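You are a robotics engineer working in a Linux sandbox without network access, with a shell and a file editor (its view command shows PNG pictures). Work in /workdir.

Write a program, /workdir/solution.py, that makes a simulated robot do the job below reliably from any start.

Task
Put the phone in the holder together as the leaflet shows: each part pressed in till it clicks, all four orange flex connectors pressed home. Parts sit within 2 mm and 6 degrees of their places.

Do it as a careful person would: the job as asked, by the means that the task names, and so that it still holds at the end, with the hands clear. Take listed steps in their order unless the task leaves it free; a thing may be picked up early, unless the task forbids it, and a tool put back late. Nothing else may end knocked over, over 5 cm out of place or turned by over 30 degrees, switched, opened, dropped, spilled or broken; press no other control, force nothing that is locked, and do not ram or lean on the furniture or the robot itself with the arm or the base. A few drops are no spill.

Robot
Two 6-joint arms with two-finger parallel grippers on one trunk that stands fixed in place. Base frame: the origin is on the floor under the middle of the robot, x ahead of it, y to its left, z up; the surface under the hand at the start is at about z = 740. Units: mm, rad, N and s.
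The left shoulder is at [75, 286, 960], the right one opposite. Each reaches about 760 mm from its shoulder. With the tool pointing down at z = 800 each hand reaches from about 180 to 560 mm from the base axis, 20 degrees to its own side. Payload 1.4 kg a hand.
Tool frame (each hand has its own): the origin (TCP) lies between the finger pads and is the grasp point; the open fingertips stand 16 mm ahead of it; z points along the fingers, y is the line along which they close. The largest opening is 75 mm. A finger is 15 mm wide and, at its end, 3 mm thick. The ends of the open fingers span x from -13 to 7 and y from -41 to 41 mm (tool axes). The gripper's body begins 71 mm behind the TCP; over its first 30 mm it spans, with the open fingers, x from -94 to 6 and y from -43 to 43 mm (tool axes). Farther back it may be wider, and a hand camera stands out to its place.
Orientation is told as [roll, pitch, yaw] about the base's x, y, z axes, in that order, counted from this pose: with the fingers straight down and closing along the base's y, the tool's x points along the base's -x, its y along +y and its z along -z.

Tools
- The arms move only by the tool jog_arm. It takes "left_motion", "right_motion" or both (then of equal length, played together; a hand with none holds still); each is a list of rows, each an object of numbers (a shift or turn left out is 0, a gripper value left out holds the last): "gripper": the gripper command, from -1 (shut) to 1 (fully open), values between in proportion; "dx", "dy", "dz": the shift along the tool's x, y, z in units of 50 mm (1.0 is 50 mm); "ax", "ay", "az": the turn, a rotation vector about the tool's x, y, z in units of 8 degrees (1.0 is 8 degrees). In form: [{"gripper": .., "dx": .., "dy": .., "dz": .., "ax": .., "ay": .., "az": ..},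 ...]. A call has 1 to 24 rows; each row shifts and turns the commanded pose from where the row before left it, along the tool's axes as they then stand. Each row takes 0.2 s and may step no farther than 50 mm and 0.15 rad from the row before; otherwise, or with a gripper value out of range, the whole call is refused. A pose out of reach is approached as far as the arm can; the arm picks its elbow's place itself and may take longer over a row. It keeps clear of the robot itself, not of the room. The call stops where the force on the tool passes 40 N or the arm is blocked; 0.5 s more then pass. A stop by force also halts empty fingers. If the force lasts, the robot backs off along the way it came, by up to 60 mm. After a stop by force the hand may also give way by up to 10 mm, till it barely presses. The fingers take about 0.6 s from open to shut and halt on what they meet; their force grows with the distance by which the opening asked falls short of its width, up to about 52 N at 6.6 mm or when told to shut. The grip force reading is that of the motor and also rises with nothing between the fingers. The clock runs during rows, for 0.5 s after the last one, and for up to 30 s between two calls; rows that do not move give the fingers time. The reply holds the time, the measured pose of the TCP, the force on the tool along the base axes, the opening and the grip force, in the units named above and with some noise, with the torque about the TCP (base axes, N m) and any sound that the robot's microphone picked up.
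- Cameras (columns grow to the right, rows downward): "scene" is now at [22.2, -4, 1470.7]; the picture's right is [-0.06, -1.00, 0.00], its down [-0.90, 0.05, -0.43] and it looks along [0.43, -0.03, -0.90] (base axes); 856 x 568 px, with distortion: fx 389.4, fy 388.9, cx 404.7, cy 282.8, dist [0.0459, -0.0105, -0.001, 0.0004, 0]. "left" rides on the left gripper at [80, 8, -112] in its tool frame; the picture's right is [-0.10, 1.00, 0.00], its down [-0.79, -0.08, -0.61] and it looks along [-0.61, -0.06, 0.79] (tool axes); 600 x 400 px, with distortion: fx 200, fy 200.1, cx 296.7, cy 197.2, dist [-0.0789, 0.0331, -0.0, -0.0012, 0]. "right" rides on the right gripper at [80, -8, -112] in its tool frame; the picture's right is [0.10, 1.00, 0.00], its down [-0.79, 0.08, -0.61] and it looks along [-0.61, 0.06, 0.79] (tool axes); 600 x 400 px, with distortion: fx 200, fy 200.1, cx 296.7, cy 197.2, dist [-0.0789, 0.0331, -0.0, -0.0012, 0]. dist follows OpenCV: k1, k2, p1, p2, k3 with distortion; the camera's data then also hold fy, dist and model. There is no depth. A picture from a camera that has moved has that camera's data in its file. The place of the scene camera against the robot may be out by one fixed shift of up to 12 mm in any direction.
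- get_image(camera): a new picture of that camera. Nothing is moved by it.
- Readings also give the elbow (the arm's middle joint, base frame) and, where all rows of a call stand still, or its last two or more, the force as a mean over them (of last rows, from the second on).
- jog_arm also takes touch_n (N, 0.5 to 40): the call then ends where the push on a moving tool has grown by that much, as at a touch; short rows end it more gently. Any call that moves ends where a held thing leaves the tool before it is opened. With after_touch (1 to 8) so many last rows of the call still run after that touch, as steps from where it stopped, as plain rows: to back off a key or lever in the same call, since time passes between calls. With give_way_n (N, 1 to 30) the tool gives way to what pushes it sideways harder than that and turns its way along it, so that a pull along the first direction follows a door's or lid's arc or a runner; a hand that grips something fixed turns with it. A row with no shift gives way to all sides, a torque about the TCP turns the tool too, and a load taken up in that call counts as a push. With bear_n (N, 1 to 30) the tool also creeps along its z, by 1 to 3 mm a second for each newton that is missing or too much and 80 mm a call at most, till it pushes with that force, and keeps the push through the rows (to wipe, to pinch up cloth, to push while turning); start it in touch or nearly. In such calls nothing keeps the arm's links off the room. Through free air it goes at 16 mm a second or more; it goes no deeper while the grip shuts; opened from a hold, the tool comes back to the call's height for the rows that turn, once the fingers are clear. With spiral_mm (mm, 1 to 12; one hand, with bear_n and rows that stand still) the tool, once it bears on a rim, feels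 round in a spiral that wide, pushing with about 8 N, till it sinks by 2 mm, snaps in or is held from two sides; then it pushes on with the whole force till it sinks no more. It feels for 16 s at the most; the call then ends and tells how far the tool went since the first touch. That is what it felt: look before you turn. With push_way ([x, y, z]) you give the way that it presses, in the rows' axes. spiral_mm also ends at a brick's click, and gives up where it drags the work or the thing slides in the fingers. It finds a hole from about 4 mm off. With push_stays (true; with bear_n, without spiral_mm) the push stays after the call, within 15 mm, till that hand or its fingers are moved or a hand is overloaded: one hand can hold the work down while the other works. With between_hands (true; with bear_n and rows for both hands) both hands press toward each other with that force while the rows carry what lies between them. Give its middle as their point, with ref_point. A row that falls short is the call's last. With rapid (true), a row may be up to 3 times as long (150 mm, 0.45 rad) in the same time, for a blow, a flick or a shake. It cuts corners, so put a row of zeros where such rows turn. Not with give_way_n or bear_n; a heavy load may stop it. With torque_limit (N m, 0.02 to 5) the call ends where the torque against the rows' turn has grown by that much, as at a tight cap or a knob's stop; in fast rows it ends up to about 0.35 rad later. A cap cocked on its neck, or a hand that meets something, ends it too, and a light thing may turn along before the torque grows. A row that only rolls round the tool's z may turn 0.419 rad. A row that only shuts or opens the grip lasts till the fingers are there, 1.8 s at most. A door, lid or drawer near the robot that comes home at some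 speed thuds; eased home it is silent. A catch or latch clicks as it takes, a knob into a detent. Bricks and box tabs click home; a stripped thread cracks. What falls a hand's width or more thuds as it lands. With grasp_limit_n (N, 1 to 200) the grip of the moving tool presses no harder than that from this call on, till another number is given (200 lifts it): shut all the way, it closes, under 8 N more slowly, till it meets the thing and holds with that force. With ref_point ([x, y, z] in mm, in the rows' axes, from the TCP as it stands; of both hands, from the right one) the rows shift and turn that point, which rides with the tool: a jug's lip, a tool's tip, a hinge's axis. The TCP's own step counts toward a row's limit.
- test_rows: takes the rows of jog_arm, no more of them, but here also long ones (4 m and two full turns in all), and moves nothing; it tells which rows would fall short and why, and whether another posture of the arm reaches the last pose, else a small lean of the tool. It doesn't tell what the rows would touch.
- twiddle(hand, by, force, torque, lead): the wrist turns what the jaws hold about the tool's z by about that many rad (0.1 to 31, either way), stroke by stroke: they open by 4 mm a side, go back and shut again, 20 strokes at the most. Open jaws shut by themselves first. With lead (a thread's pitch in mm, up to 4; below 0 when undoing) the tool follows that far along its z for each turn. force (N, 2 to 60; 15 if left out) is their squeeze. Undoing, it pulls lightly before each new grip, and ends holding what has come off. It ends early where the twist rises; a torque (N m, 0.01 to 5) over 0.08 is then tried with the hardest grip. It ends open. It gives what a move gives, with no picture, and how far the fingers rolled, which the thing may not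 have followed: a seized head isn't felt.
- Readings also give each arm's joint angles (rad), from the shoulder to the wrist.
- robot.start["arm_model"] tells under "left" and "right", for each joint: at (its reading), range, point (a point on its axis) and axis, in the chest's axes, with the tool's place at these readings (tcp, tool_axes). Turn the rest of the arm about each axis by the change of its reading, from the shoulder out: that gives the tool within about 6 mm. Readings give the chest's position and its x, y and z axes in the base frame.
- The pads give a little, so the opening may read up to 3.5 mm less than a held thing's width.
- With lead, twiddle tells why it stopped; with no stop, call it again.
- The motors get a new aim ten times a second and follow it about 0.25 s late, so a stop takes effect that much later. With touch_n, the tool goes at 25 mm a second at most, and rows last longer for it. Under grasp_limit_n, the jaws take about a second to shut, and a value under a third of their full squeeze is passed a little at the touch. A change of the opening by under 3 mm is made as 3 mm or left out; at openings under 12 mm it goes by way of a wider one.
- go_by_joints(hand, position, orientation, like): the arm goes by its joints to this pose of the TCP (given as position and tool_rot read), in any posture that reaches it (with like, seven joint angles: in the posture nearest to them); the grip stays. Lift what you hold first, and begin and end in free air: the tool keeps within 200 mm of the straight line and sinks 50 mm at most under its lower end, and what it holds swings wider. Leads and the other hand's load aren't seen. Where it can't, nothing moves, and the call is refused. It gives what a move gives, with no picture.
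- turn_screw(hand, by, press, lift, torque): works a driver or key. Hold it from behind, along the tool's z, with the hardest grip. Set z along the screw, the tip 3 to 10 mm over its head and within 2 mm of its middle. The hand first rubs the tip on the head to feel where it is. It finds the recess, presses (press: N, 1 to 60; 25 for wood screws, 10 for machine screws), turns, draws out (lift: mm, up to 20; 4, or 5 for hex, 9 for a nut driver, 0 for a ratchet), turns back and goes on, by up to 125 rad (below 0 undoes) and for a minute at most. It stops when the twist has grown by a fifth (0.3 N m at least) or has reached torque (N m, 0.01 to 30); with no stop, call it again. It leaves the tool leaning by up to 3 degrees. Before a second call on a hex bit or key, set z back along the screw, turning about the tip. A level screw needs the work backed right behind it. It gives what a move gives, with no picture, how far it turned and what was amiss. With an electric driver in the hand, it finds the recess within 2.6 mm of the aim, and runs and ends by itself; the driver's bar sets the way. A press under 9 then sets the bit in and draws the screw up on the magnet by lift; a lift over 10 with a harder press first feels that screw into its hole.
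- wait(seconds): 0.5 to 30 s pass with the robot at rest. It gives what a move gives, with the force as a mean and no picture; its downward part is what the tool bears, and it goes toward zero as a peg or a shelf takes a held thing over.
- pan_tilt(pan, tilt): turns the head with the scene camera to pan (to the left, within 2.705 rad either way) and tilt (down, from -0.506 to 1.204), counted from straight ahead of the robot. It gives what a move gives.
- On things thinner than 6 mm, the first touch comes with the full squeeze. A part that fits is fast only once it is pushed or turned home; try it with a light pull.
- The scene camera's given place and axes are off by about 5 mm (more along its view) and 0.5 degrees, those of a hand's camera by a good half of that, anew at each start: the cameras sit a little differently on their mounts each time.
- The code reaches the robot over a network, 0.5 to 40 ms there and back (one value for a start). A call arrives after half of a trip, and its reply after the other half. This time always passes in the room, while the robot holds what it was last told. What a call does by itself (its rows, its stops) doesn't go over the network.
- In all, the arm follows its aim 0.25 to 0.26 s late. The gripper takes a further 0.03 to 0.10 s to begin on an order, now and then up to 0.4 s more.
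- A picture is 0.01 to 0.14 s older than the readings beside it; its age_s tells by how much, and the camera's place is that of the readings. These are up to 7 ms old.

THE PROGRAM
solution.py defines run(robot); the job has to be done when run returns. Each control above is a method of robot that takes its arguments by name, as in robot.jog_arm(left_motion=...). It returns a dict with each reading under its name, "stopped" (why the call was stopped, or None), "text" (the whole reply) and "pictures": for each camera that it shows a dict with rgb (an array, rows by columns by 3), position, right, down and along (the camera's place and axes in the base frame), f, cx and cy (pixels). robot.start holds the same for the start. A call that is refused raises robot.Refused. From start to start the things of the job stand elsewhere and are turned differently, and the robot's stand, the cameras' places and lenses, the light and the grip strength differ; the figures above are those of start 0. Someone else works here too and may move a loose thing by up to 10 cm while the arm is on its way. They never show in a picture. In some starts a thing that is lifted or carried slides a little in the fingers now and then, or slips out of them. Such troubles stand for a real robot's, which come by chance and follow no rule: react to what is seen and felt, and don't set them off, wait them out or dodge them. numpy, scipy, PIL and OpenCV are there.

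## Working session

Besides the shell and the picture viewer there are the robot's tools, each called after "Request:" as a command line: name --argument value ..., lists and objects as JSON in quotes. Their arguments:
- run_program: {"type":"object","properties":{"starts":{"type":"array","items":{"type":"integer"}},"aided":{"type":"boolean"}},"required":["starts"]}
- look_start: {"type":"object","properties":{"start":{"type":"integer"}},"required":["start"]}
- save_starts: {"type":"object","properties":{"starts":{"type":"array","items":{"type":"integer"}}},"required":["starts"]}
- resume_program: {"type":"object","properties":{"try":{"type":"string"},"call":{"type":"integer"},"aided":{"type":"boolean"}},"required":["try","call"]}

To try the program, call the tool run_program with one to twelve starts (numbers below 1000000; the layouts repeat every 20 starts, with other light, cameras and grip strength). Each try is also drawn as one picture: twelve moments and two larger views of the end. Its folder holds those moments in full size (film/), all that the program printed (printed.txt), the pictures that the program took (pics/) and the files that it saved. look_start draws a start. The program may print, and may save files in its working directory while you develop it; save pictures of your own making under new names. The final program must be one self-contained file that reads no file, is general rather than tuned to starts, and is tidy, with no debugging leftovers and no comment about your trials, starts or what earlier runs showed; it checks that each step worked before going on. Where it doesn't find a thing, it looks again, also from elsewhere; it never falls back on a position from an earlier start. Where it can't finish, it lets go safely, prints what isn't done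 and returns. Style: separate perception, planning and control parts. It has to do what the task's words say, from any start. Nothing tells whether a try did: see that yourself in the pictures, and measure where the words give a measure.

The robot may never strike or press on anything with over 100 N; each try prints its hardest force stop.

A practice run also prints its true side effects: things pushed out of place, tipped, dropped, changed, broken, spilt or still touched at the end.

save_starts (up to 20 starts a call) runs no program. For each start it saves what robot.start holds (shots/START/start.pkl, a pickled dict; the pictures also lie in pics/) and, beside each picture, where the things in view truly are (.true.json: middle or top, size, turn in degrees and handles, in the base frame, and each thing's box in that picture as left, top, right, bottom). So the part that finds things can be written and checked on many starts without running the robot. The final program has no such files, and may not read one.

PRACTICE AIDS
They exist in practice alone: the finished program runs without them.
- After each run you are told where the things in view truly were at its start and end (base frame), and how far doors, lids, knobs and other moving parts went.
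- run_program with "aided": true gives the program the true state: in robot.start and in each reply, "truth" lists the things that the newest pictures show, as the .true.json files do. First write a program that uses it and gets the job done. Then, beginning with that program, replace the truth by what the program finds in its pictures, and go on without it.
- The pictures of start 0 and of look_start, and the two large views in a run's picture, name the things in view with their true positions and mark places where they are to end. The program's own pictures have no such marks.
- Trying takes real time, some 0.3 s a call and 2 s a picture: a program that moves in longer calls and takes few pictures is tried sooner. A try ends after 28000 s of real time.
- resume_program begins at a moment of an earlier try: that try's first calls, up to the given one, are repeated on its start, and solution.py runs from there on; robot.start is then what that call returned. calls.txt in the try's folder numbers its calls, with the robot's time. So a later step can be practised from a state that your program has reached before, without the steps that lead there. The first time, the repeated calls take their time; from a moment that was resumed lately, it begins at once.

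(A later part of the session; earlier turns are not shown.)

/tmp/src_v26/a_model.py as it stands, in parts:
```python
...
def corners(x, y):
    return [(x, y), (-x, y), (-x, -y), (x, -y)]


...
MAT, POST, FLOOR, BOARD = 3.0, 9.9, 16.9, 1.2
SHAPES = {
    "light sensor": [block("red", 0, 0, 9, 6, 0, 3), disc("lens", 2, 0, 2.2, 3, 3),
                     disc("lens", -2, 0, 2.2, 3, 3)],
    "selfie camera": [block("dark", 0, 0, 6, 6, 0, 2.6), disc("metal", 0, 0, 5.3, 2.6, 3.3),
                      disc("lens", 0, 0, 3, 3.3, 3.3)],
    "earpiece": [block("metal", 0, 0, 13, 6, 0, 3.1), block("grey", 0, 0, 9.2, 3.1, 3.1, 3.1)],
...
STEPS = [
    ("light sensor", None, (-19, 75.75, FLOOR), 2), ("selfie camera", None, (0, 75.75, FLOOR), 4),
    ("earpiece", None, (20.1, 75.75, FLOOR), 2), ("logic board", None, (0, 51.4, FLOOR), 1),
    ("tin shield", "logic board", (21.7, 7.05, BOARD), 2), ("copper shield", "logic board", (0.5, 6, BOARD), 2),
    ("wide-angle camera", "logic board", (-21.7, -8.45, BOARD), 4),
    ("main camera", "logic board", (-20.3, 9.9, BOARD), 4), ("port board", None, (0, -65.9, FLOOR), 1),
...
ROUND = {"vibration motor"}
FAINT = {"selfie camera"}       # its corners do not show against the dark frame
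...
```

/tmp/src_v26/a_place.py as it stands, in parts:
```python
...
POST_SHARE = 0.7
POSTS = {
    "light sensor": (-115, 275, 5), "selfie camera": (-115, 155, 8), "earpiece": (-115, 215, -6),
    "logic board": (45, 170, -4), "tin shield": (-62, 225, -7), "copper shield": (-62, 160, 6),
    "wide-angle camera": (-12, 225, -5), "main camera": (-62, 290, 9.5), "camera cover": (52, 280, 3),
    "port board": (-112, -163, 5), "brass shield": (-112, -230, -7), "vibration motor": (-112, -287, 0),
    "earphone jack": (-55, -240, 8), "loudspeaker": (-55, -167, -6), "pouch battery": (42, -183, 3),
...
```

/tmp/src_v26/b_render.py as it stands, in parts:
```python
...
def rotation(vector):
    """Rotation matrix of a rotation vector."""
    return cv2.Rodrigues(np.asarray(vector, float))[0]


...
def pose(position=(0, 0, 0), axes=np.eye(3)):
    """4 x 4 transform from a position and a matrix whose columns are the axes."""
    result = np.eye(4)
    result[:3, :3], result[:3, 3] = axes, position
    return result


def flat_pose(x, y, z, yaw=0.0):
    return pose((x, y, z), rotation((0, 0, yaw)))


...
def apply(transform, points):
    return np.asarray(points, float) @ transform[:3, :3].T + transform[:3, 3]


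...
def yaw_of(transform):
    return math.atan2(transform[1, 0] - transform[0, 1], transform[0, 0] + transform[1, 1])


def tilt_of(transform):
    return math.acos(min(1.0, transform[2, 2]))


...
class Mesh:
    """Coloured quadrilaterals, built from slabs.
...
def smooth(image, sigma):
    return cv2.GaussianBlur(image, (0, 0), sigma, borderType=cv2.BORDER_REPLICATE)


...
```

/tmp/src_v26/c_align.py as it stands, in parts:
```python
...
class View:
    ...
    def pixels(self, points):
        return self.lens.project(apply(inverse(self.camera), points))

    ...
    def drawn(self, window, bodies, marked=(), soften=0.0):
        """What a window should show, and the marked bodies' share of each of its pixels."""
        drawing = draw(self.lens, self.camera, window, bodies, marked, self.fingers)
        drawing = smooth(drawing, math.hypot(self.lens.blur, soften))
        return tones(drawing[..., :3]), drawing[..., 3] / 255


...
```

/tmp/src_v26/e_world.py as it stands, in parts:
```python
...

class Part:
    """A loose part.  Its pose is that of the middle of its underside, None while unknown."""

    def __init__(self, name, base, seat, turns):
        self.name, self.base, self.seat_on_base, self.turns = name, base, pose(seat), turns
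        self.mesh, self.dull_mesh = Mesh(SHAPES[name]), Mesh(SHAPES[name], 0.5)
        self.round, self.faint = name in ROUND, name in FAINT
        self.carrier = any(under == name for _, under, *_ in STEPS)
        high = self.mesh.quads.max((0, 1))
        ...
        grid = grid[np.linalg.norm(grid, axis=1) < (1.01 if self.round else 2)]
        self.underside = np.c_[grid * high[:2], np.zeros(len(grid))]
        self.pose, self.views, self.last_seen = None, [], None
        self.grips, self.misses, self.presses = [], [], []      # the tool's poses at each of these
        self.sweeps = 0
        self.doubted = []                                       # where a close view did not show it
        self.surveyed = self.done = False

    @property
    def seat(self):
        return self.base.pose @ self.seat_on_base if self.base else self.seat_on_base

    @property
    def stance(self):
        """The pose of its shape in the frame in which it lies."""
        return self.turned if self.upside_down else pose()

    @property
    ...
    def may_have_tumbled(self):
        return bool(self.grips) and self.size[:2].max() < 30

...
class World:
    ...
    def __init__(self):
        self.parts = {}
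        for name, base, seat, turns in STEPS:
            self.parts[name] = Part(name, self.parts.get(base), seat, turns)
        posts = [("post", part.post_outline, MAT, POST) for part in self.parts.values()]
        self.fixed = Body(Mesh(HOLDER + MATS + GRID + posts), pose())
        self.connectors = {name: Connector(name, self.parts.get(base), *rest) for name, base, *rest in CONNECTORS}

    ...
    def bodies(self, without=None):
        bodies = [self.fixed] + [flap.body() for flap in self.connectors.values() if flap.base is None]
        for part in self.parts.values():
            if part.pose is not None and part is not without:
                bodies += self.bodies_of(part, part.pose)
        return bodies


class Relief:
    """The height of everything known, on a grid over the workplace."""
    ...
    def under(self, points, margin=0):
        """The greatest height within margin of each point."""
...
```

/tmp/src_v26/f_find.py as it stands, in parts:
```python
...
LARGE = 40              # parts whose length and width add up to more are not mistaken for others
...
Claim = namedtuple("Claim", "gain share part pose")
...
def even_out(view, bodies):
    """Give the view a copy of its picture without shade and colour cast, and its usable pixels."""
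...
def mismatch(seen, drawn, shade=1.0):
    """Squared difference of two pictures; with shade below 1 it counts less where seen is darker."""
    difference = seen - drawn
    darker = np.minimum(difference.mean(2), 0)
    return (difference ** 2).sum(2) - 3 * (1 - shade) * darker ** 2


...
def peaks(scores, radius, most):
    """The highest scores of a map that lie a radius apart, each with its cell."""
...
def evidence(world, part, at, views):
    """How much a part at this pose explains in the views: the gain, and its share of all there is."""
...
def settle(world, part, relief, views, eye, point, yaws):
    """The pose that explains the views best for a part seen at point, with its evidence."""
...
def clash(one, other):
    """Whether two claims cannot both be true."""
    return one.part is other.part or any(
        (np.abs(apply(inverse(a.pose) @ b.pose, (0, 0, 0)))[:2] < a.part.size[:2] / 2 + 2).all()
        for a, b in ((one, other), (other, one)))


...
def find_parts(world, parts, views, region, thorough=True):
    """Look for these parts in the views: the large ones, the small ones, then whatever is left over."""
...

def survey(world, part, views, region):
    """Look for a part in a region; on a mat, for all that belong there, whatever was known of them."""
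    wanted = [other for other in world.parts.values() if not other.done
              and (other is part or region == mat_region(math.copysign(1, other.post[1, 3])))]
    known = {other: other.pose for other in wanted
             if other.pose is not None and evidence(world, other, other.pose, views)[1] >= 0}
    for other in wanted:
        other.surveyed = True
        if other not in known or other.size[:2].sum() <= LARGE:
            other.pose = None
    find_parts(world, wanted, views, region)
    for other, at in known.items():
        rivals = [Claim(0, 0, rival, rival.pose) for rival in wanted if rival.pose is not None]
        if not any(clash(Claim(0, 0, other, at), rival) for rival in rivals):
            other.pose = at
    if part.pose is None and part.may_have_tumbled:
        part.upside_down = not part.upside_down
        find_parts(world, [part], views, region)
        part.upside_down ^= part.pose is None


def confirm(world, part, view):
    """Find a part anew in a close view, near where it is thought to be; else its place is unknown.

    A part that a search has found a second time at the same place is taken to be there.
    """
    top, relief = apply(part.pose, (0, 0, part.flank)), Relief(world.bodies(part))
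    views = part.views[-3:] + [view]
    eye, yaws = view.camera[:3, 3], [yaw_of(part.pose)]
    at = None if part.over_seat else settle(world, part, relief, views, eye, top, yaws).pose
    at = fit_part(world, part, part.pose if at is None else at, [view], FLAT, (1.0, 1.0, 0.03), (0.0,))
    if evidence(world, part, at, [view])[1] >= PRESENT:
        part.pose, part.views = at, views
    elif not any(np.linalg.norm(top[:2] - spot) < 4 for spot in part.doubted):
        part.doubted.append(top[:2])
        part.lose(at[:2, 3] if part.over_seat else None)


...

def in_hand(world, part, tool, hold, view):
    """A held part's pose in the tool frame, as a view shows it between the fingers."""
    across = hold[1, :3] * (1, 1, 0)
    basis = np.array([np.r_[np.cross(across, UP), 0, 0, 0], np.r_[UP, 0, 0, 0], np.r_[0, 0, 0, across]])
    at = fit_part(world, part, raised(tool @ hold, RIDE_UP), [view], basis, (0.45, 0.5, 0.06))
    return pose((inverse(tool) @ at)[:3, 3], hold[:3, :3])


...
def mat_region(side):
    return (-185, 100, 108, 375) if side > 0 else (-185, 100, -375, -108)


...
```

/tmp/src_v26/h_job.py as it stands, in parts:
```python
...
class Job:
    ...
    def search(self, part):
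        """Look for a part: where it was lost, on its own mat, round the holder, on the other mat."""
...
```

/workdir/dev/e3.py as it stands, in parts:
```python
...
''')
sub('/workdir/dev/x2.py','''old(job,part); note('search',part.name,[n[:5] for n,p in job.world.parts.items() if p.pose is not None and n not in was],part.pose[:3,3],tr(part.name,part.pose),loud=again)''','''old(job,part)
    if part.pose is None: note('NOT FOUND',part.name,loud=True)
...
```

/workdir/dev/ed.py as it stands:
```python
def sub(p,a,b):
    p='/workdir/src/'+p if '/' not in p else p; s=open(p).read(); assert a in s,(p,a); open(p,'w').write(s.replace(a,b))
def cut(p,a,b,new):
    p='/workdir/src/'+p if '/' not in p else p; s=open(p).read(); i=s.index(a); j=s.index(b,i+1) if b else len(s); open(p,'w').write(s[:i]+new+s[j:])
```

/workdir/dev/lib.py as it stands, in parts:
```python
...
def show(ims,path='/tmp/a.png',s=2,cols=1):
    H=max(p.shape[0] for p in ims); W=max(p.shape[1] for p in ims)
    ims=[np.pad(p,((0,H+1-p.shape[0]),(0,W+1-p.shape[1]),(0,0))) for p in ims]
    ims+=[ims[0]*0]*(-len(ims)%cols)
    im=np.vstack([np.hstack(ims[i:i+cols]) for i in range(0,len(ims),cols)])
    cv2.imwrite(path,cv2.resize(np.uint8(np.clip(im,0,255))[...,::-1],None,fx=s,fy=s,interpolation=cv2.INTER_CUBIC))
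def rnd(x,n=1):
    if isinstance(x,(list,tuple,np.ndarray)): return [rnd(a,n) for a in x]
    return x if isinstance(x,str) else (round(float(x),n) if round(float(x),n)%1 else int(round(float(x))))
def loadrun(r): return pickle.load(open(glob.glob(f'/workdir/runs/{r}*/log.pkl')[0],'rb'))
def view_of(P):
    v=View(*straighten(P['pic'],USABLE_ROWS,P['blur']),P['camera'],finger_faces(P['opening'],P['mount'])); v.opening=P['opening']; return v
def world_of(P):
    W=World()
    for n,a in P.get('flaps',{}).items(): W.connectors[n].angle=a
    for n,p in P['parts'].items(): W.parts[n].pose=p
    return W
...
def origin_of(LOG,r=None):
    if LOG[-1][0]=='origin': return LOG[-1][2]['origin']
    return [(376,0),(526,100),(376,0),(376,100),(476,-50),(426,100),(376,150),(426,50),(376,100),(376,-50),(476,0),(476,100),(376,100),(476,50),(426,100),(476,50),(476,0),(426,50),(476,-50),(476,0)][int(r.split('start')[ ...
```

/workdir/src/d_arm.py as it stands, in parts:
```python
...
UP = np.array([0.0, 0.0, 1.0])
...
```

```bash
cd /workdir; grep -n "upside_down\|\.turned\|\.stance\|\.turns\|\.round\b\|side_in_doubt\|\.thickness" src/*.py | cut -c1-170; sed -n 268,283p src/f_find.py; grep -h " put " runs/03[2-5]*/notes.txt runs/04[17]*/notes.txt | python -c "
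import sys,re,collections
S=collections.defaultdict(list)
for l in sys.stdin:
    S[l.split(' put ')[1][:8]].append(float(re.search(r'\] (-?\d\.\d\d) T',l).group(1)))
for k,v in S.items(): print(k,sorted(v)[:6])
"
```

```text
src/b_render.py:171:    for k in shown[np.argsort(levels[shown].round(3), kind="stable")]:
src/d_arm.py:273:            raise Trouble(f"the {self.side} arm cannot reach {tip_of(goal).round()}")
src/d_arm.py:301:        raise Trouble(f"the {self.side} hand does not get to {tip_of(goal).round()}")
src/e_world.py:13:        self.name, self.base, self.seat_on_base, self.turns = name, base, pose(seat), turns
src/e_world.py:15:        self.round, self.faint = name in ROUND, name in FAINT
src/e_world.py:20:        self.thickness = SHAPES[name][0][-1 if len(SHAPES[name][0]) == 4 else 6]
src/e_world.py:21:        self.turned = pose((0, 0, high[2]), rotation((0, math.pi, 0)))
src/e_world.py:22:        self.upside_down = self.side_in_doubt = False
src/e_world.py:28:        grid = grid[np.linalg.norm(grid, axis=1) < (1.01 if self.round else 2)]
src/e_world.py:43:        return self.turned if self.upside_down else pose()
src/e_world.py:48:        return self.size[2] if self.upside_down else self.thickness
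src/e_world.py:103:        return [Body(part.dull_mesh if dull else part.mesh, at @ part.stance)] + flaps
src/e_world.py:195:    if part.round or part.faint and start[2, 3] > FLOOR - 1:
src/f_find.py:72:    radius, period = np.linalg.norm(part.size[:2]) / 2, 2 * math.pi / part.turns
src/f_find.py:73:    half, body = math.ceil(radius / scale) + 1, Body(Mesh(SHAPES[part.name], 0.85), part.stance)
src/f_find.py:74:    count = 1 if part.round else math.ceil(period / min(0.4, 2 * scale / radius))
src/f_find.py:118:    size, period = np.linalg.norm(part.size[:2]), 2 * math.pi / part.turns
src/f_find.py:119:    yaws = [0.0] if part.round else np.arange(0, period - 0.1, math.pi / 6)
src/f_find.py:262:        part.upside_down = not part.upside_down
src/f_find.py:264:        part.upside_down ^= part.pose is None
src/f_find.py:301:                              for stance in (pose(), part.turned))
src/g_plan.py:75:    offsets = [] if part.round else [(share, False) for share in (0.3, 0.6) if share * reach <= 8]
src/g_plan.py:77:        offsets.append((0.6 if part.round else 1 + 1.5 / reach, True))
src/g_plan.py:90:    for turn in np.linspace(0, 2 * math.pi, 12 if part.round else 4, endpoint=False):
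src/g_plan.py:133:            key = (arm.side, tool[:3, :3].round(2).tobytes(), tool is release, target[:2, 3].tobytes())
src/g_plan.py:143:    period, seat = 2 * math.pi / part.turns, raised(part.seat, CATCH)
src/g_plan.py:145:    return [(seat @ flat_pose(0, 0, 0, (nearest + k) * period), OTHER_WAY_ROUND * (k > 0)) for k in range(part.turns)]
src/g_plan.py:151:    turn = abs(wrapped(yaw_of(off), 2 * math.pi / part.turns))
src/g_plan.py:250:    if part.upside_down:
src/g_plan.py:255:    if best and (part.upside_down or best.cost < RELAY_COST + 2):
src/g_plan.py:294:        raise Trouble(f"no hand can press at {np.round(spot)}")
src/g_plan.py:325:        raise Trouble(f"no hand can look at {np.round(spot)}")
src/h_job.py:116:                part.side_in_doubt = part.may_have_tumbled
src/h_job.py:122:        part.side_in_doubt = False
src/h_job.py:125:        part.upside_down = marks_shown(self.world, part, views) < MARKED - 0.05 * part.sweeps
src/h_job.py:149:            elif arm.holds_flat(part.thickness):
src/h_job.py:187:        if arm.holds_flat(part.thickness) and not at_frame_wall(tip_of(arm.tool)):
src/h_job.py:209:        part.upside_down = False
src/h_job.py:306:        part.side_in_doubt = part.may_have_tumbled and len(part.presses) % 3 == 0 and not self.sounds
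src/h_job.py:335:                elif part.side_in_doubt:
src/h_job.py:337:                elif part.upside_down:
    """Find a part anew in a close view, near where it is thought to be; else its place is unknown.

    A part that a search has found a second time at the same place is taken to be there.
    """
    top, relief = apply(part.pose, (0, 0, part.flank)), Relief(world.bodies(part))
    views = part.views[-3:] + [view]
    eye, yaws = view.camera[:3, 3], [yaw_of(part.pose)]
    at = None if part.over_seat else settle(world, part, relief, views, eye, top, yaws).pose
    at = fit_part(world, part, part.pose if at is None else at, [view], FLAT, (1.0, 1.0, 0.03), (0.0,))
    if evidence(world, part, at, [view])[1] >= PRESENT:
        part.pose, part.views = at, views
    elif not any(np.linalg.norm(top[:2] - spot) < 4 for spot in part.doubted):
        part.doubted.append(top[:2])
        part.lose(at[:2, 3] if part.over_seat else None)


light se [0.63, 0.67, 0.68, 0.69, 0.71, 0.72]
selfie c [0.35, 0.46, 0.47, 0.48, 0.49, 0.49]
earpiece [0.51, 0.54, 0.54, 0.58, 0.58, 0.6]
logic bo [0.66, 0.69, 0.69, 0.69, 0.7, 0.71]
tin shie [0.87, 0.87, 0.87, 0.88, 0.88, 0.89]
copper s [0.86, 0.86, 0.86, 0.87, 0.87, 0.88]
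wide-ang [0.77, 0.78, 0.8, 0.82, 0.82, 0.82]
main cam [0.62, 0.64, 0.66, 0.67, 0.68, 0.71]
port boa [0.57, 0.6, 0.65, 0.66, 0.69, 0.69]
brass sh [0.81, 0.83, 0.83, 0.83, 0.85, 0.85]
vibratio [0.45, 0.47, 0.48, 0.49, 0.59, 0.59]
earphone [0.67, 0.75, 0.82, 0.82, 0.83, 0.84]
loudspea [0.55, 0.58, 0.59, 0.59, 0.6, 0.6]
pouch ba [0.63, 0.67, 0.68, 0.68, 0.7, 0.72]
speaker  [0.77, 0.78, 0.81, 0.81, 0.82, 0.82]
camera c [0.36, 0.58, 0.65, 0.67, 0.67, 0.67]
```

```bash
cd /workdir; cp -r src /tmp/src_v27; cat > /tmp/e1.py <<'EOF'
import sys; sys.path.insert(0,'/workdir/dev')
from ed import *
cut('e_world.py','class Part:','    @property\n    def may_have_tumbled','''# How a part's shape is turned when each of its faces is up.  On edge, its top looks along -y.
FACES = dict(top=np.eye(3), underside=rotation((0, math.pi, 0)), side=rotation((math.pi / 2, 0, 0)),
             end=rotation((math.pi / 2, 0, 0)) @ rotation((0, 0, math.pi / 2)))


class Part:
    """A loose part.  Its pose is that of the middle of the face it lies on, None while unknown."""

    def __init__(self, name, base, seat, symmetry):
        self.name, self.base, self.seat_on_base, self.symmetry = name, base, pose(seat), symmetry
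        self.mesh, self.dull_mesh = Mesh(SHAPES[name]), Mesh(SHAPES[name], 0.5)
        self.extent = self.mesh.quads.max((0, 1)) * (2, 2, 1)
        self.thickness = SHAPES[name][0][-1 if len(SHAPES[name][0]) == 4 else 6]
        self.small, self.faint = self.extent.max() < 24, name in FAINT
        self.carrier = any(under == name for _, under, *_ in STEPS)
        self.faces = list(FACES)[:2 if not self.small else 3 if symmetry == 4 else 4]
        self.turn_up("top")
        x, y, turn = POSTS[name]
        self.post = flat_pose(x, y, POST, math.radians(turn))
        self.post_outline = apply(self.post, POST_SHARE * self.box[::2])[:, :2]
        self.pose, self.views, self.last_seen = None, [], None
        self.grips, self.misses, self.presses = [], [], []      # the tool's poses at each of these
        self.sweeps = 0
        self.doubted = []                                       # where a close view did not show it
        self.face_in_doubt = self.surveyed = self.done = False

    def stance_for(self, face):
        """The pose of its shape in the frame in which it lies with this face up."""
        height = abs(FACES[face][2] @ self.extent)
        return pose((0, 0, height / 2), FACES[face]) @ pose((0, 0, -self.extent[2] / 2))

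    def turn_up(self, face):
        """Take the part to lie with this face up.  Its measures are those as it lies."""
        self.face, self.stance, self.on_edge = face, self.stance_for(face), face in ("side", "end")
        self.size = np.abs(FACES[face] @ self.extent)
        self.flank = self.thickness if face == "top" else self.size[2]      # how far up its sides reach
        self.turns, self.round = (1, False) if self.on_edge else (self.symmetry, self.name in ROUND)
        self.box = np.array([(x, y, z) for x, y in corners(*self.size[:2] / 2) for z in (0, self.size[2])])
        grid = np.array(list(itertools.product(np.linspace(-1, 1, 21), repeat=2)))
        grid = grid[np.linalg.norm(grid, axis=1) < (1.01 if self.round else 2)]
        self.underside = np.c_[grid * self.size[:2] / 2, np.zeros(len(grid))]

    @property
    def seat(self):
        return self.base.pose @ self.seat_on_base if self.base else self.seat_on_base

''')
sub('e_world.py',"self.size[:2].max() < 30","self.extent.max() < 30")
sub('e_world.py',"for name, base, seat, turns in STEPS:\n            self.parts[name] = Part(name, self.parts.get(base), seat, turns)","for name, base, seat, symmetry in STEPS:\n            self.parts[name] = Part(name, self.parts.get(base), seat, symmetry)")
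cut('f_find.py','def survey(','def confirm(','''def survey(world, part, views, region):
    """Look for a part in a region; on a mat, first for all that belong there, whatever was known of them."""
    wanted = [other for other in world.parts.values()
              if not other.done and region == mat_region(math.copysign(1, other.post[1, 3]))]
    known = {other: other.pose for other in wanted
             if other.pose is not None and evidence(world, other, other.pose, views)[1] >= 0}
    for other in wanted:
        other.surveyed = True
        if other not in known or other.size[:2].sum() <= LARGE:
            other.pose = None
    find_parts(world, wanted, views, region)
    for other, at in known.items():
        rivals = [Claim(0, 0, rival, rival.pose) for rival in wanted if rival.pose is not None]
        if not any(clash(Claim(0, 0, other, at), rival) for rival in rivals):
            other.pose = at
    if part not in wanted:
        find_parts(world, [part], views, region)
    for face in part.faces[1:] if part.may_have_tumbled else ():
        if part.pose is None:
            part.turn_up(face)
            find_parts(world, [part], views, region)
    if part.pose is None:
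        part.turn_up("top")


''')
sub('f_find.py',"for stance in (pose(), part.turned))","for stance in map(part.stance_for, part.faces[:2]))")
sub('f_find.py','def in_hand(','''def find_face_up(world, part, views):
    """Find from close views which face of a part is up, and how it lies; it is lost if they do not show it."""
    x, y, _ = part.pose[:3, 3]
    relief, found = Relief(world.bodies(part)), {}
    middle = apply(part.pose, (0, 0, part.size[2] / 2))
    for face in part.faces:
        part.turn_up(face)
        top = middle + UP * (part.flank - part.size[2] / 2)
        yaws = np.arange(0, 2 * math.pi / part.turns - 0.1, math.pi / 6)[:1 if part.round else None]
        found[face] = settle(world, part, relief, views, top + 1000 * UP, top, yaw_of(part.pose) + yaws)
    return found


def in_hand(''')
EOF
python /tmp/e1.py; cat src/c_align.py | sed -n 1,132p
```

```text
# ---------------------------------------------------------------------------
# Perception: matching drawings to pictures
# ---------------------------------------------------------------------------

class View:
    """A straightened picture with its camera's pose in the workplace frame."""

    def __init__(self, lens, image, valid, camera, fingers=(), opening=None):
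        self.lens, self.image, self.valid, self.camera = lens, image, valid, camera
        self.fingers, self.opening, self.whole = fingers, opening, (0, 0, *lens.size)
        self.even = self.usable = None      # see even_out

    def reduced(self, factor):
        lens = self.lens.reduced(factor)
        rows, columns = lens.size[1] * factor, lens.size[0] * factor
        image, valid = (cv2.resize(layer[:rows, :columns], lens.size, interpolation=cv2.INTER_AREA)
                        for layer in (self.image, self.valid))
        return View(lens, image, np.float32(valid > 0.99), self.camera, self.fingers)

    def pixels(self, points):
        return self.lens.project(apply(inverse(self.camera), points))

    def on_plane(self, pixels, plane):
        """Where the rays through pixels meet the xy plane of the pose plane."""
        rays = self.lens.rays(pixels) @ self.camera[:3, :3].T
        normal, eye = plane[:3, 2], self.camera[:3, 3]
        slope = rays @ normal
        reach = (plane[:3, 3] - eye) @ normal / np.where(np.abs(slope) < 0.05, -0.05, slope)
        return eye + rays * np.clip(reach, 20.0, 1500.0)[..., None]

    def window(self, points, margin):
        return self.lens.window(apply(inverse(self.camera), points), margin)

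    def clear_of_fingers(self, margin):
        """Mask of the valid pixels that lie at least margin pixels off the fingers."""
        clear = np.ones(self.valid.shape, np.uint8)
        for _, points in self.fingers:
            cv2.fillConvexPoly(clear, cv2.convexHull(np.int32(self.lens.project(points) * 16)), 0, cv2.LINE_8, 4)
        return self.valid * cv2.erode(clear, np.ones((2 * margin + 1,) * 2, np.uint8))

    def over(self, x0, x1, y0, y1):
        """Mask of the pixels that look at this rectangle of the table."""
        width, height = self.lens.size
        spots = self.on_plane(np.dstack(np.meshgrid(np.arange(width), np.arange(height))), pose())
        x, y, z = np.moveaxis(spots, -1, 0)
        return np.float32((x > x0) & (x < x1) & (y > y0) & (y < y1) & (np.abs(z) < 1))

    def seen(self, window, soften=0.0):
        return tones(smooth(crop(self.image, window), soften) if soften else crop(self.image, window))

    def drawn(self, window, bodies, marked=(), soften=0.0):
        """What a window should show, and the marked bodies' share of each of its pixels."""
        drawing = draw(self.lens, self.camera, window, bodies, marked, self.fingers)
        drawing = smooth(drawing, math.hypot(self.lens.blur, soften))
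        return tones(drawing[..., :3]), drawing[..., 3] / 255


def camera_pull(view, bodies, usable, soften, span, cell):
    """Normal equations for the twist of the camera that makes the drawing match the picture."""
    drawn = view.drawn(view.whole, bodies, soften=soften)[0]
    residual, contrast, weight = compare(view.seen(view.whole, soften), drawn, usable, span)
    across = cv2.Scharr(drawn, -1, 1, 0, scale=1 / 32)
    down = cv2.Scharr(drawn, -1, 0, 1, scale=1 / 32)
    channels = np.ones((1, 3), np.float32)
    rows, columns = usable.shape[0] // cell, usable.shape[1] // cell

    def pooled(a, b, factor):
        product = (cv2.transform(a * b, channels) * factor)[:rows * cell, :columns * cell]
        return cv2.resize(product, (columns, rows), interpolation=cv2.INTER_AREA).ravel()

    once = weight * contrast * (cell * cell * PIXEL_TRUST)
    twice = once * contrast
    uu, uv, vv = pooled(across, across, twice), pooled(across, down, twice), pooled(down, down, twice)
    ru, rv = pooled(across, residual, once), pooled(down, residual, once)
    cells = np.flatnonzero(uu + vv > 1e-4)
    pixels = np.c_[cells % columns, cells // columns] * cell + (cell - 1) / 2
    arms = view.on_plane(pixels, pose((0, 0, POST))) - view.camera[:3, 3]
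    axes = view.camera[:3, :3]
    local = arms @ axes
    flows = []
    for k in (0, 1):
        shift = (axes[:, k] - np.outer(local[:, k] / local[:, 2], axes[:, 2])) * view.lens.f / local[:, 2:]
        flows.append(np.c_[shift, np.cross(arms, shift)])
    ju, jv = flows
    mixed = (ju.T * uv[cells]) @ jv
    matrix = (ju.T * uu[cells]) @ ju + mixed + mixed.T + (jv.T * vv[cells]) @ jv
    return matrix, ju.T @ ru[cells] + jv.T @ rv[cells]


def track(view, bodies, doubt, factors):
    """Move the view's camera till the bodies are drawn where the picture shows them.

    doubt is the covariance of the camera's pose beforehand, factors the reductions of the
    picture to work through.  Returns the information matrix that the picture gives.
    """
    start, stiffness = view.camera, np.linalg.inv(doubt)
    for factor in factors:
        small = view.reduced(factor)
        usable = small.clear_of_fingers(2 if factor == 1 else 1) * small.over(*WORKPLACE)
        for _ in range(4 if factor == 1 else 6):
            matrix, force = camera_pull(small, bodies, usable, 0.9 * (factor > 1), 4, max(4 // factor, 1))
            step = np.linalg.solve(matrix + stiffness, force - stiffness @ twist_between(start, small.camera))
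            view.camera = small.camera = nudged(small.camera, step)
            if np.linalg.norm(step * LEVER) < 0.12 * factor ** 1.5:
                break
    return matrix


def fit(residuals, start, steps, spread, rounds=5, centre=None):
    """Gauss-Newton fit of a few numbers to pictures.

    residuals(values) lists, for each picture, (seen, drawn, usable, span).  The values are
    expected within spread of centre.  Returns the values and their covariance.
    """
    values, steps = np.array(start, float), np.asarray(steps, float)
    centre = values.copy() if centre is None else centre
    stiffness = np.diag(np.asarray(spread, float) ** -2.0)
    for _ in range(rounds):
        matrix, force = stiffness.copy(), stiffness @ (centre - values)
        shifted = [[residuals(values + sign * step) for sign in (1, -1)] for step in np.diag(steps)]
        for k, (seen, drawn, usable, span) in enumerate(residuals(values)):
            residual, contrast, weight = compare(seen, drawn, usable, span)
            root = np.sqrt(weight * PIXEL_TRUST)[..., None]
            slopes = np.array([((plus[k][1] - minus[k][1]) * (root * contrast[..., None])).ravel()
                               for plus, minus in shifted]) / (2 * steps[:, None])
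            matrix += slopes @ slopes.T
            force += slopes @ (residual * root).ravel()
        change = np.linalg.solve(matrix, force)
        values += change / max(1.0, np.abs(change / steps).max() / 5)
        if np.abs(change / steps).max() < 0.1:
            break
    return values, np.linalg.inv(matrix)
```

```bash
cd /workdir/dev; cat > t11.py <<'EOF'
from lib import *
def views_of(PICS,idx,W):
    V=[]
    for i in idx:
        v=view_of(PICS[i]); even_out(v,W.bodies()); V.append(v)
    return V
def trial(run,name,idx,region):
    LOG,PICS=loadrun(run); W=world_of(PICS[idx[0]]); p=W.parts[name]; p.pose=None; p.grips.append(pose())
    V=views_of(PICS,idx,W); t=PICS[idx[0]]['truth'].get(name); O=origin_of(LOG)
    print(run,name,idx,t and (rnd(np.array(t['centre'])-(*O,740)),t['tilt'],t['yaw']))
    for face in p.faces:
        p.turn_up(face); p.pose=None; t0=time.time(); find_parts(W,[p],V,region)
        print('  ',face,p.pose is not None and (rnd(apply(p.pose,(0,0,p.size[2]/2))),rnd(57.3*yaw_of(p.pose)),rnd(57*tilt_of(p.pose)),rnd(evidence(W,p,p.pose,V),2)),rnd(time.time()-t0))
if __name__=='__main__':
    trial('047_start558','earpiece',[27,28,29],(-50,90,6,146))
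    trial('047_start558','earpiece',[33,34,35,36],(-185,100,-125,125))
    trial('047_start558','earpiece',[30,31,32],mat_region(1))
    trial('047_start554','vibration motor',[53,54,55],(-140,0,-135,5))
    trial('047_start554','vibration motor',[56,57,58],mat_region(-1))
    trial('047_start554','vibration motor',[59,60,61,62],(-185,100,-125,125))
    trial('047_start554','vibration motor',[63,64,65],mat_region(1))
EOF
python t11.py; grep -n "NOT FOUND\|SWING\|MARKS\|search" ../runs/046_*/notes.txt | cut -c1-170 | head -60
```

```text
047_start558 earpiece [27, 28, 29] ([-10, 52, 20], 90, 133.0)
   top False 1.8
   underside False 1.8
   side False 12.2
   end False 23.7
047_start558 earpiece [33, 34, 35, 36] ([-10, 52, 20], 90, 133.0)
   top False 7.6
   underside False 8.3
   side False 26.5
   end False 49.2
047_start558 earpiece [30, 31, 32] ([-10, 52, 20], 90, 133.0)
   top False 26.3
   underside False 25.3
   side False 43.5
   end False 60.3
047_start554 vibration motor [53, 54, 55] ([-71, -65, 5], 90, -176.0)
   top False 2.3
   underside False 2.3
   side ([-68.8, -66.6, 4.9], 23.6, 0, [176374.88, 0.41]) 14.6
047_start554 vibration motor [56, 57, 58] ([-71, -65, 5], 90, -176.0)
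   top False 4.3
   underside False 4
   side False 51.1
047_start554 vibration motor [59, 60, 61, 62] ([-71, -65, 5], 90, -176.0)
   top False 0.9
   underside False 2.4
   side False 47.2
047_start554 vibration motor [63, 64, 65] ([-71, -65, 5], 90, -176.0)
   top False 3.9
   underside False 3.3
   side False 44.4
../runs/046_start520/notes.txt:3:61 c40 p12 search tin shield ['light', 'selfi', 'earpi', 'logic', 'tin s', 'coppe', 'wide-', 'main ', 'camer'] [-85 254.1 3] False T[0 -0
../runs/046_start520/notes.txt:6:93 c45 p13 SWING tin shield left [-113.7 145.6 10.3] [-118.3 178.5 9.4] -81.6 [0.1 -0.6 -0.8]
../runs/046_start520/notes.txt:16:169 c70 p20 search tin shield ['tin s'] [-22 184.8 5] False T[-97 -11.8 2] y9 t90/0
../runs/046_start520/notes.txt:17:199 c75 p22 MARKS tin shield 0.09 ['0.05', '0.12'] T[-98.8 -12.4 2] y4 t90/0
../runs/046_start520/notes.txt:20:223 c87 p26 search tin shield ['tin s'] [-24.8 181.9 5] False T[-94.2 -8.9 2] y-85 t90/0
../runs/046_start520/notes.txt:21:252 c92 p28 MARKS tin shield 0.02 ['0.01', '0.02'] T[-95 -9.2 2] y-85 t90/0
../runs/046_start520/notes.txt:25:321 c114 p36 search tin shield ['tin s'] [-24.8 181.9 5] False T[-94.2 -8.9 2] y-85 t90/0
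../runs/046_start520/notes.txt:26:352 c119 p38 MARKS tin shield 0.01 ['0.00', '0.02'] T[-95 -9.2 2] y-86 t90/0
../runs/046_start520/notes.txt:29:370 c131 p39 SWING tin shield left [-71.3 288.4 8.8] [-34.6 294.6 8] 9.5 [-0.6 -0.1 -0.8]
../runs/046_start520/notes.txt:33:579 c181 p56 NOT FOUND tin shield
../runs/046_start520/notes.txt:36:628 c190 p57 SWING light sensor left [-122.9 274.3 8.5] [-89.4 277.2 8.5] 5.0 [-0.6 0 -0.8]
../runs/046_start520/notes.txt:46:661 c207 p61 search light sensor ['light'] [-94.6 275.9 3] False T?
../runs/046_start520/notes.txt:47:670 c212 p63 MARKS light sensor -0.03 ['-0.03', '-0.02'] T?
../runs/046_start520/notes.txt:50:682 c218 p64 SWING light sensor left [-124.8 216 8.8] [-87.1 212.1 8.5] -6.0 [-0.6 0.1 -0.8]
../runs/046_start520/notes.txt:63:719 c237 p68 search light sensor ['light'] [-101.5 212.9 3] False T[0.5 0.1 0.5] y-1 t0/0
../runs/046_start520/notes.txt:64:728 c242 p70 MARKS light sensor 1.38 ['1.43', '1.34'] T[0.2 0.2 0.5] y-1 t0/0
../runs/046_start521/notes.txt:3:63 c40 p12 search main camera ['light', 'selfi', 'earpi', 'logic', 'tin s', 'coppe', 'wide-', 'main ', 'camer'] [-16.4 193.8 3] False T[0
../runs/046_start521/notes.txt:6:104 c47 p13 SWING main camera left [-60.4 280.3 9.5] [-66.7 318.1 9.1] 99.0 [0.1 -0.6 -0.8]
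../runs/046_start521/notes.txt:19:144 c68 p17 search main camera ['main '] [-64.8 313.1 3] True T[0.8 -0.1 -0.2] y-1 t180/0
../runs/046_start521/notes.txt:20:157 c72 p19 MARKS main camera 0.00 ['0.00', '0.00'] T[0.9 -0.1 -0.2] y-0 t180/0
../runs/046_start521/notes.txt:23:167 c78 p20 SWING main camera left [-60.4 280.3 9.5] [-66.7 318.1 9.1] 99.0 [0.1 -0.6 -0.8]
../runs/046_start521/notes.txt:33:201 c96 p24 search main camera ['main '] [-66.2 310.8 3] False T[0.2 0.2 -0.2] y-1 t0/0
../runs/046_start521/notes.txt:34:208 c100 p26 MARKS main camera 0.95 ['0.94', '0.95'] T[0.1 0.2 -0.2] y-0 t0/0
../runs/046_start521/notes.txt:35:230 c110 p29 search brass shield ['port ', 'brass', 'vibra', 'earph', 'louds', 'pouch', 'speak'] [-36.9 -164.4 3] False T[-0.1 0.4 0] y-
../runs/046_start521/notes.txt:38:274 c118 p30 SWING brass shield right [-56.4 -230.2 9.7] [-51 -268.4 8] -81.6 [-0.1 0.6 -0.8]
../runs/046_start521/notes.txt:48:368 c147 p37 search brass shield ['brass'] [-56 -234 8.5] True T[0.1 0.4 -0.2] y3 t132/43
../runs/046_start521/notes.txt:49:388 c153 p39 MARKS brass shield -0.05 ['-0.12', '-0.01'] T[-0.4 0.1 -0.1] y-3 t132/43
../runs/046_start521/notes.txt:52:404 c160 p40 SWING brass shield right [-56.5 -229.1 11.8] [-50.7 -270.4 8] -81.6 [-0.1 0.6 -0.8]
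../runs/046_start521/notes.txt:64:446 c179 p44 search brass shield ['brass'] [-50.1 -263.7 3] False T[0.1 -0.3 0] y-1 t0/0
../runs/046_start521/notes.txt:65:453 c183 p46 MARKS brass shield 0.78 ['0.82', '0.76'] T[-0.3 -0.4 0] y-0 t0/0
../runs/046_start523/notes.txt:3:72 c43 p12 search earphone jack ['port ', 'brass', 'vibra', 'earph', 'louds', 'pouch', 'speak'] [-95.2 -172.1 11.9] False T[-15.1 -41.8 -
../runs/046_start523/notes.txt:6:119 c56 p15 search earphone jack ['earph'] [-109.6 -213.4 3] False T[-0.4 -0.6 0] y1 t0/0
../runs/046_start523/notes.txt:9:130 c62 p16 SWING earphone jack left [-123.6 274.2 9.3] [-87.9 277.4 9] 5.0 [-0.6 0 -0.8]
../runs/046_start523/notes.txt:27:189 c92 p21 MARKS earphone jack 1.72 ['1.64', '1.80'] T[-0.2 -0.7 0] y0 t0/0
../runs/046_start523/notes.txt:28:202 c99 p24 search copper shield ['light', 'selfi', 'earpi', 'logic', 'tin s', 'coppe', 'wide-', 'main ', 'camer'] [-68.3 176.5 3] False
../runs/046_start523/notes.txt:31:242 c106 p25 SWING copper shield left [-115.7 283.5 11.1] [-112.6 247.1 8] -84.6 [0 0.6 -0.8]
../runs/046_start523/notes.txt:41:277 c124 p29 search copper shield ['coppe'] [-113.6 256.9 3] False T[-0.4 0.1 0] y0 t180/0
../runs/046_start524/notes.txt:3:67 c41 p12 search loudspeaker ['port ', 'brass', 'vibra', 'earph', 'louds', 'pouch', 'speak'] [-68.7 -183.6 3] False T[-0.3 -0.4 0.2] y0 
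../runs/046_start524/notes.txt:6:104 c48 p13 SWING loudspeaker right [-53.6 -250.2 10.5] [-59.1 -210.8 8.8] 97.5 [0.1 -0.6 -0.8]
../runs/046_start524/notes.txt:18:144 c68 p17 search loudspeaker ['louds'] [-57.4 -218 3] False T[-0.6 0 0.2] y-0 t180/0
../runs/046_start524/notes.txt:19:151 c72 p19 MARKS loudspeaker 0.00 ['0.00', '0.00'] T[-0.5 0.1 0.2] y0 t180/0
../runs/046_start524/notes.txt:22:169 c81 p20 SWING loudspeaker right [-53.6 -250.2 10.5] [-59.1 -210.8 8.8] 97.5 [0.1 -0.6 -0.8]
../runs/046_start524/notes.txt:34:208 c101 p24 search loudspeaker ['louds'] [-58.8 -224.7 3] False T[-0.2 -0.3 0.2] y-1 t0/0
../runs/046_start524/notes.txt:35:215 c105 p26 MARKS loudspeaker 0.69 ['0.72', '0.67'] T[-0.4 -0.3 0.2] y-0 t0/0
../runs/046_start524/notes.txt:36:230 c113 p29 search selfie camera ['light', 'selfi', 'earpi', 'logic', 'tin s', 'coppe', 'wide-', 'main ', 'camer'] [-114.9 154.8 9.9] F
../runs/046_start524/notes.txt:39:272 c119 p30 SWING selfie camera left [-106.1 156.3 10] [-137.5 151.8 10] 8.0 [0.6 0.1 -0.8]
../runs/046_start524/notes.txt:49:314 c141 p34 SWING selfie camera left [-106.1 156.3 10] [-137.5 151.8 10] 8.0 [0.6 0.1 -0.8]
../runs/046_start524/notes.txt:59:527 c196 p52 NOT FOUND selfie camera
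```

```bash
cd /workdir/dev; cat > t12.py <<'EOF'
from lib import *
def crops(run,name,idx,s=40):
    LOG,PICS=loadrun(run); O=origin_of(LOG); out=[]
    for i in idx:
        P=PICS[i]; t=P['truth'].get(name)
        if not t: continue
        v=view_of(P); c=np.array(t['centre'],float)-(*O,740); u,w=np.int32(v.pixels(c))
        im=np.pad(v.image,((s,s),(s,s),(0,0)))
        if 0<=u<v.image.shape[1] and 0<=w<v.image.shape[0]: out.append(im[w+s//2:w+s+s//2,u+s//2:u+s+s//2])
    return out
if __name__=='__main__':
    ims=crops('047_start558','earpiece',[27,28,29,33,34,35,113,114,115,120,121,129])[:6]+crops('047_start554','vibration motor',range(53,63))[:6]+crops('046_start520','tin shield',range(14,30))[:6]
    show(ims,s=5,cols=6)
EOF
python t12.py
```

```text
(no output)
```

View /tmp/a.png

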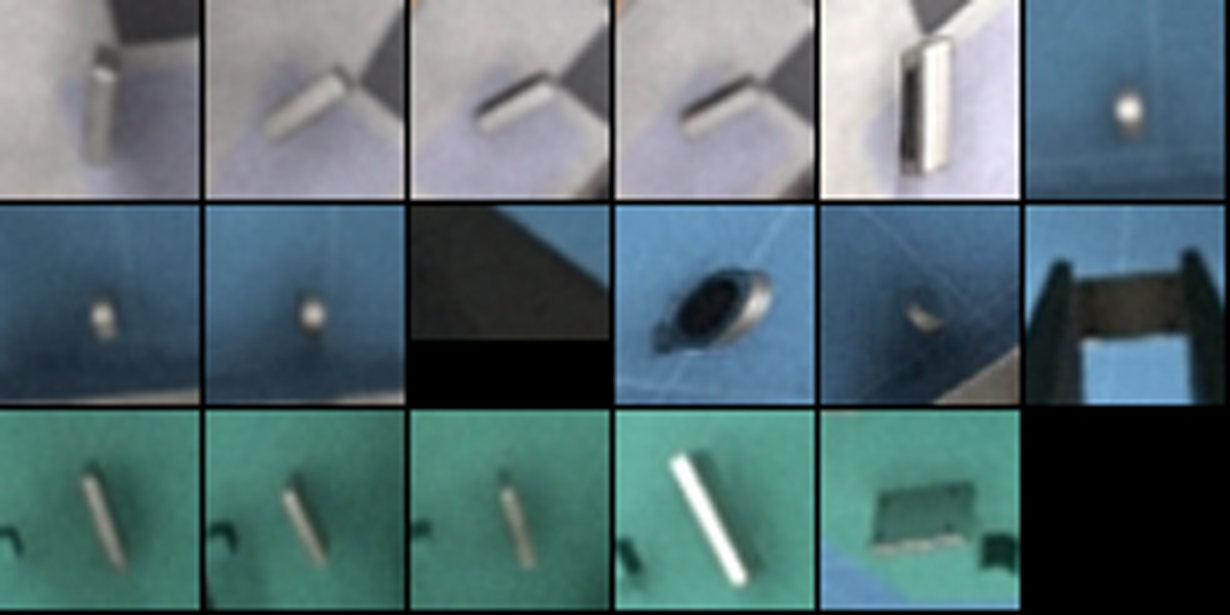

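```bash
cd /workdir/dev; cat > t13.py <<'EOF'
from t11 import *
def odd(W,V,region,mode):
    bodies=W.bodies(); relief=Relief(bodies); x0,x1,y0,y1=region
    pts=np.dstack(np.meshgrid(np.arange(x0,x1,1.0),np.arange(y0,y1,1.0),[0.0],indexing='ij')); pts[...,2]=relief.under(pts,2)+4
    S=[];Wt=[]
    for v in V:
        st=mismatch(v.even,v.drawn(v.whole,bodies)[0],mode)
        px=np.float32(v.pixels(pts)); S.append(cv2.remap(np.minimum(st,5000),px,None,cv2.INTER_LINEAR)); Wt.append(cv2.remap(v.usable,px,None,cv2.INTER_LINEAR))
    S=np.array(S);Wt=np.array(Wt)
    m=smooth(np.float32((S*Wt).sum(0)/(Wt.sum(0)+1)),2.5)
    return m,pts
ims=[]
for run,name,idx,c in [('047_start558','earpiece',[27,28,29],(20,76)),('047_start554','vibration motor',[53,54,55],(-72,-65)),('046_start520','tin shield',[15,16,17],(-118,178))]:
    LOG,PICS=loadrun(run); W=world_of(PICS[idx[0]]); p=W.parts[name]; p.pose=None
    V=views_of(PICS,idx,W); t=PICS[idx[0]]['truth'].get(name); O=origin_of(LOG); print(run,rnd(np.array(t['centre'])-(*O,740)))
    for mode in (0.3,1.0):
        m,pts=odd(W,V,(c[0]-60,c[0]+60,c[1]-60,c[1]+60),mode); ims.append(np.dstack([m[::-1,::-1]/6]*3))
        print('  ',mode,[(int(g/10),rnd(pts[cell][:2])) for g,cell in peaks(m*10,12,6)])
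show(ims,s=3,cols=2)
EOF
python t13.py
```

```text
047_start558 [-10, 52, 20]
   0.3 [(924, [4, 28]), (629, [-12, 28]), (341, [32, 58]), (316, [-20, 75]), (309, [15, 23]), (298, [-33, 39])]
   1.0 [(940, [4, 28]), (763, [33, 59]), (674, [-12, 28]), (404, [31, 30]), (385, [31, 16]), (380, [31, 71])]
047_start554 [-71, -65, 5]
   0.3 [(1370, [-69, -65]), (521, [-41, -58]), (444, [-16, -63]), (322, [-18, -51]), (271, [-13, -86]), (269, [-18, -75])]
   1.0 [(1418, [-69, -65]), (828, [-40, -58]), (785, [-15, -63]), (448, [-13, -85]), (391, [-17, -51]), (367, [-13, -104])]
046_start520 [-119, 173, 8]
   0.3 [(917, [-119, 172]), (297, [-64, 165]), (236, [-107, 174])]
   1.0 [(1032, [-119, 172]), (397, [-64, 166]), (259, [-59, 220]), (242, [-107, 174]), (236, [-120, 207]), (120, [-77, 192])]
```

View /tmp/a.png

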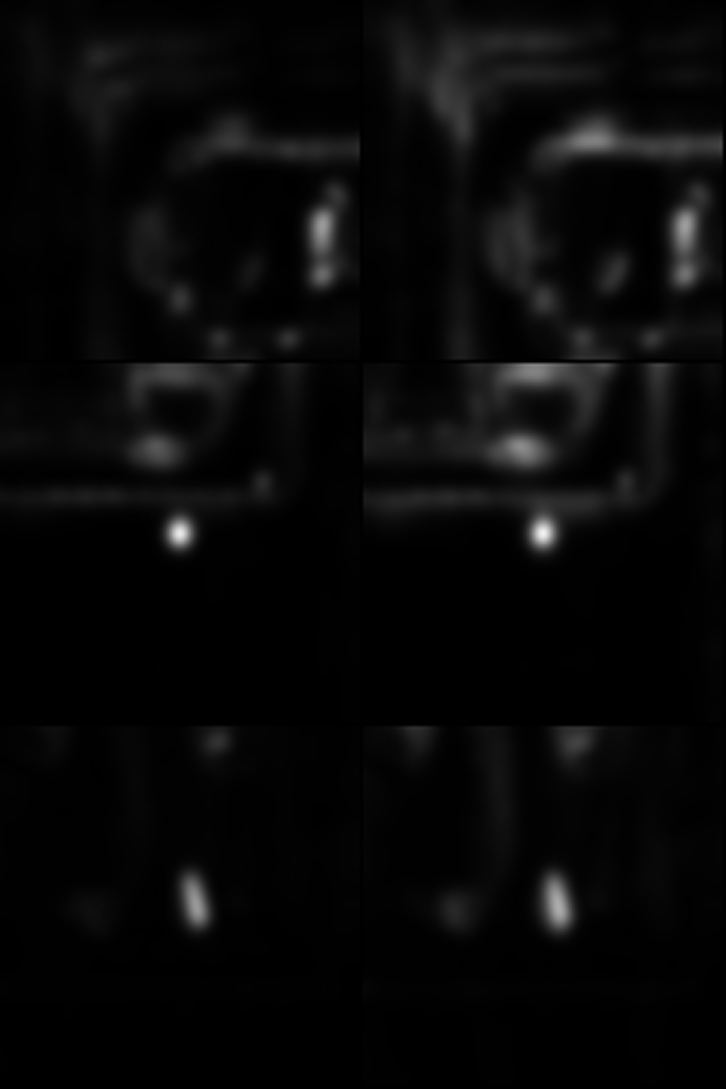

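```bash
cd /workdir/dev; cat > t13.py <<'EOF'
from t11 import *
def odd(W,V,region,mode):
    bodies=W.bodies(); relief=Relief(bodies); x0,x1,y0,y1=region
    pts=np.dstack(np.meshgrid(np.arange(x0,x1,1.0),np.arange(y0,y1,1.0),[0.0],indexing='ij')); pts[...,2]=relief.under(pts,2)+4
    S=[];Wt=[]
    for v in V:
        dr=v.drawn(v.whole,bodies)[0]; st=mismatch(v.even,dr,0.6)
        busy=smooth(mismatch(dr,smooth(dr,2.0)),2.5)
        st=np.minimum(st,5000)/(1+busy/mode)
        px=np.float32(v.pixels(pts)); S.append(cv2.remap(np.float32(st),px,None,cv2.INTER_LINEAR)); Wt.append(cv2.remap(v.usable,px,None,cv2.INTER_LINEAR))
    S=np.array(S);Wt=np.array(Wt)
    m=np.float32((S*Wt).sum(0)/(Wt.sum(0)+1)); 
    return smooth(m,2.5),pts,m
ims=[]
for run,name,idx,c in [('047_start558','earpiece',[27,28,29],(20,76)),('047_start554','vibration motor',[53,54,55],(-72,-65)),('046_start520','tin shield',[15,16,17],(-118,178))]:
    LOG,PICS=loadrun(run); W=world_of(PICS[idx[0]]); p=W.parts[name]; p.pose=None
    V=views_of(PICS,idx,W); t=PICS[idx[0]]['truth'].get(name); O=origin_of(LOG); print(run,rnd(np.array(t['centre'])-(*O,740)),t['yaw']+90)
    for mode in (30,100,300):
        m,pts,raw=odd(W,V,(c[0]-60,c[0]+60,c[1]-60,c[1]+60),mode); ims.append(np.dstack([raw[::-1,::-1]/3]*3))
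        out=[]
        for g,cell in peaks(m*10,12,5):
            patch=np.pad(raw,9)[cell[0]:cell[0]+19,cell[1]:cell[1]+19]**2; M=cv2.moments(patch)
            out.append((int(g/10),rnd(pts[cell][:2]),int(57.3*0.5*math.atan2(2*M['mu11'],M['mu02']-M['mu20']))))
        print('  ',mode,out)
show(ims,s=3,cols=3)
EOF
python t13.py
```

```text
047_start558 [-10, 52, 20] 223.0
   30 [(185, [-10, 51], -25), (114, [49, 109], 34), (105, [39, 102], 43)]
   100 [(197, [-11, 51], -27), (174, [48, 109], 33), (173, [38, 102], 33), (168, [60, 104], -37), (161, [-34, 39], -68)]
   300 [(271, [4, 28], -9), (236, [-33, 39], -72), (219, [-12, 28], -12), (215, [32, 60], -68), (213, [39, 102], 29)]
047_start554 [-71, -65, 5] -86.0
   30 [(1335, [-69, -66], -6), (198, [-52, -93], -41), (107, [-57, -34], -89)]
   100 [(1373, [-69, -65], -6), (228, [-52, -93], -47), (172, [-13, -104], -12), (161, [-57, -34], -89), (144, [-59, -72], -45)]
   300 [(1385, [-69, -65], -6), (282, [-16, -62], -87), (265, [-40, -58], 76), (243, [-52, -93], -51), (218, [-13, -104], -8)]
046_start520 [-119, 173, 8] -77.0
   30 [(966, [-119, 172], 12), (238, [-107, 174], 14)]
   100 [(966, [-119, 172], 12), (238, [-107, 174], 14), (123, [-59, 219], 78), (102, [-64, 169], -62)]
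   300 [(966, [-119, 172], 12), (238, [-107, 174], 14), (177, [-64, 166], -63), (143, [-59, 220], 76)]
```

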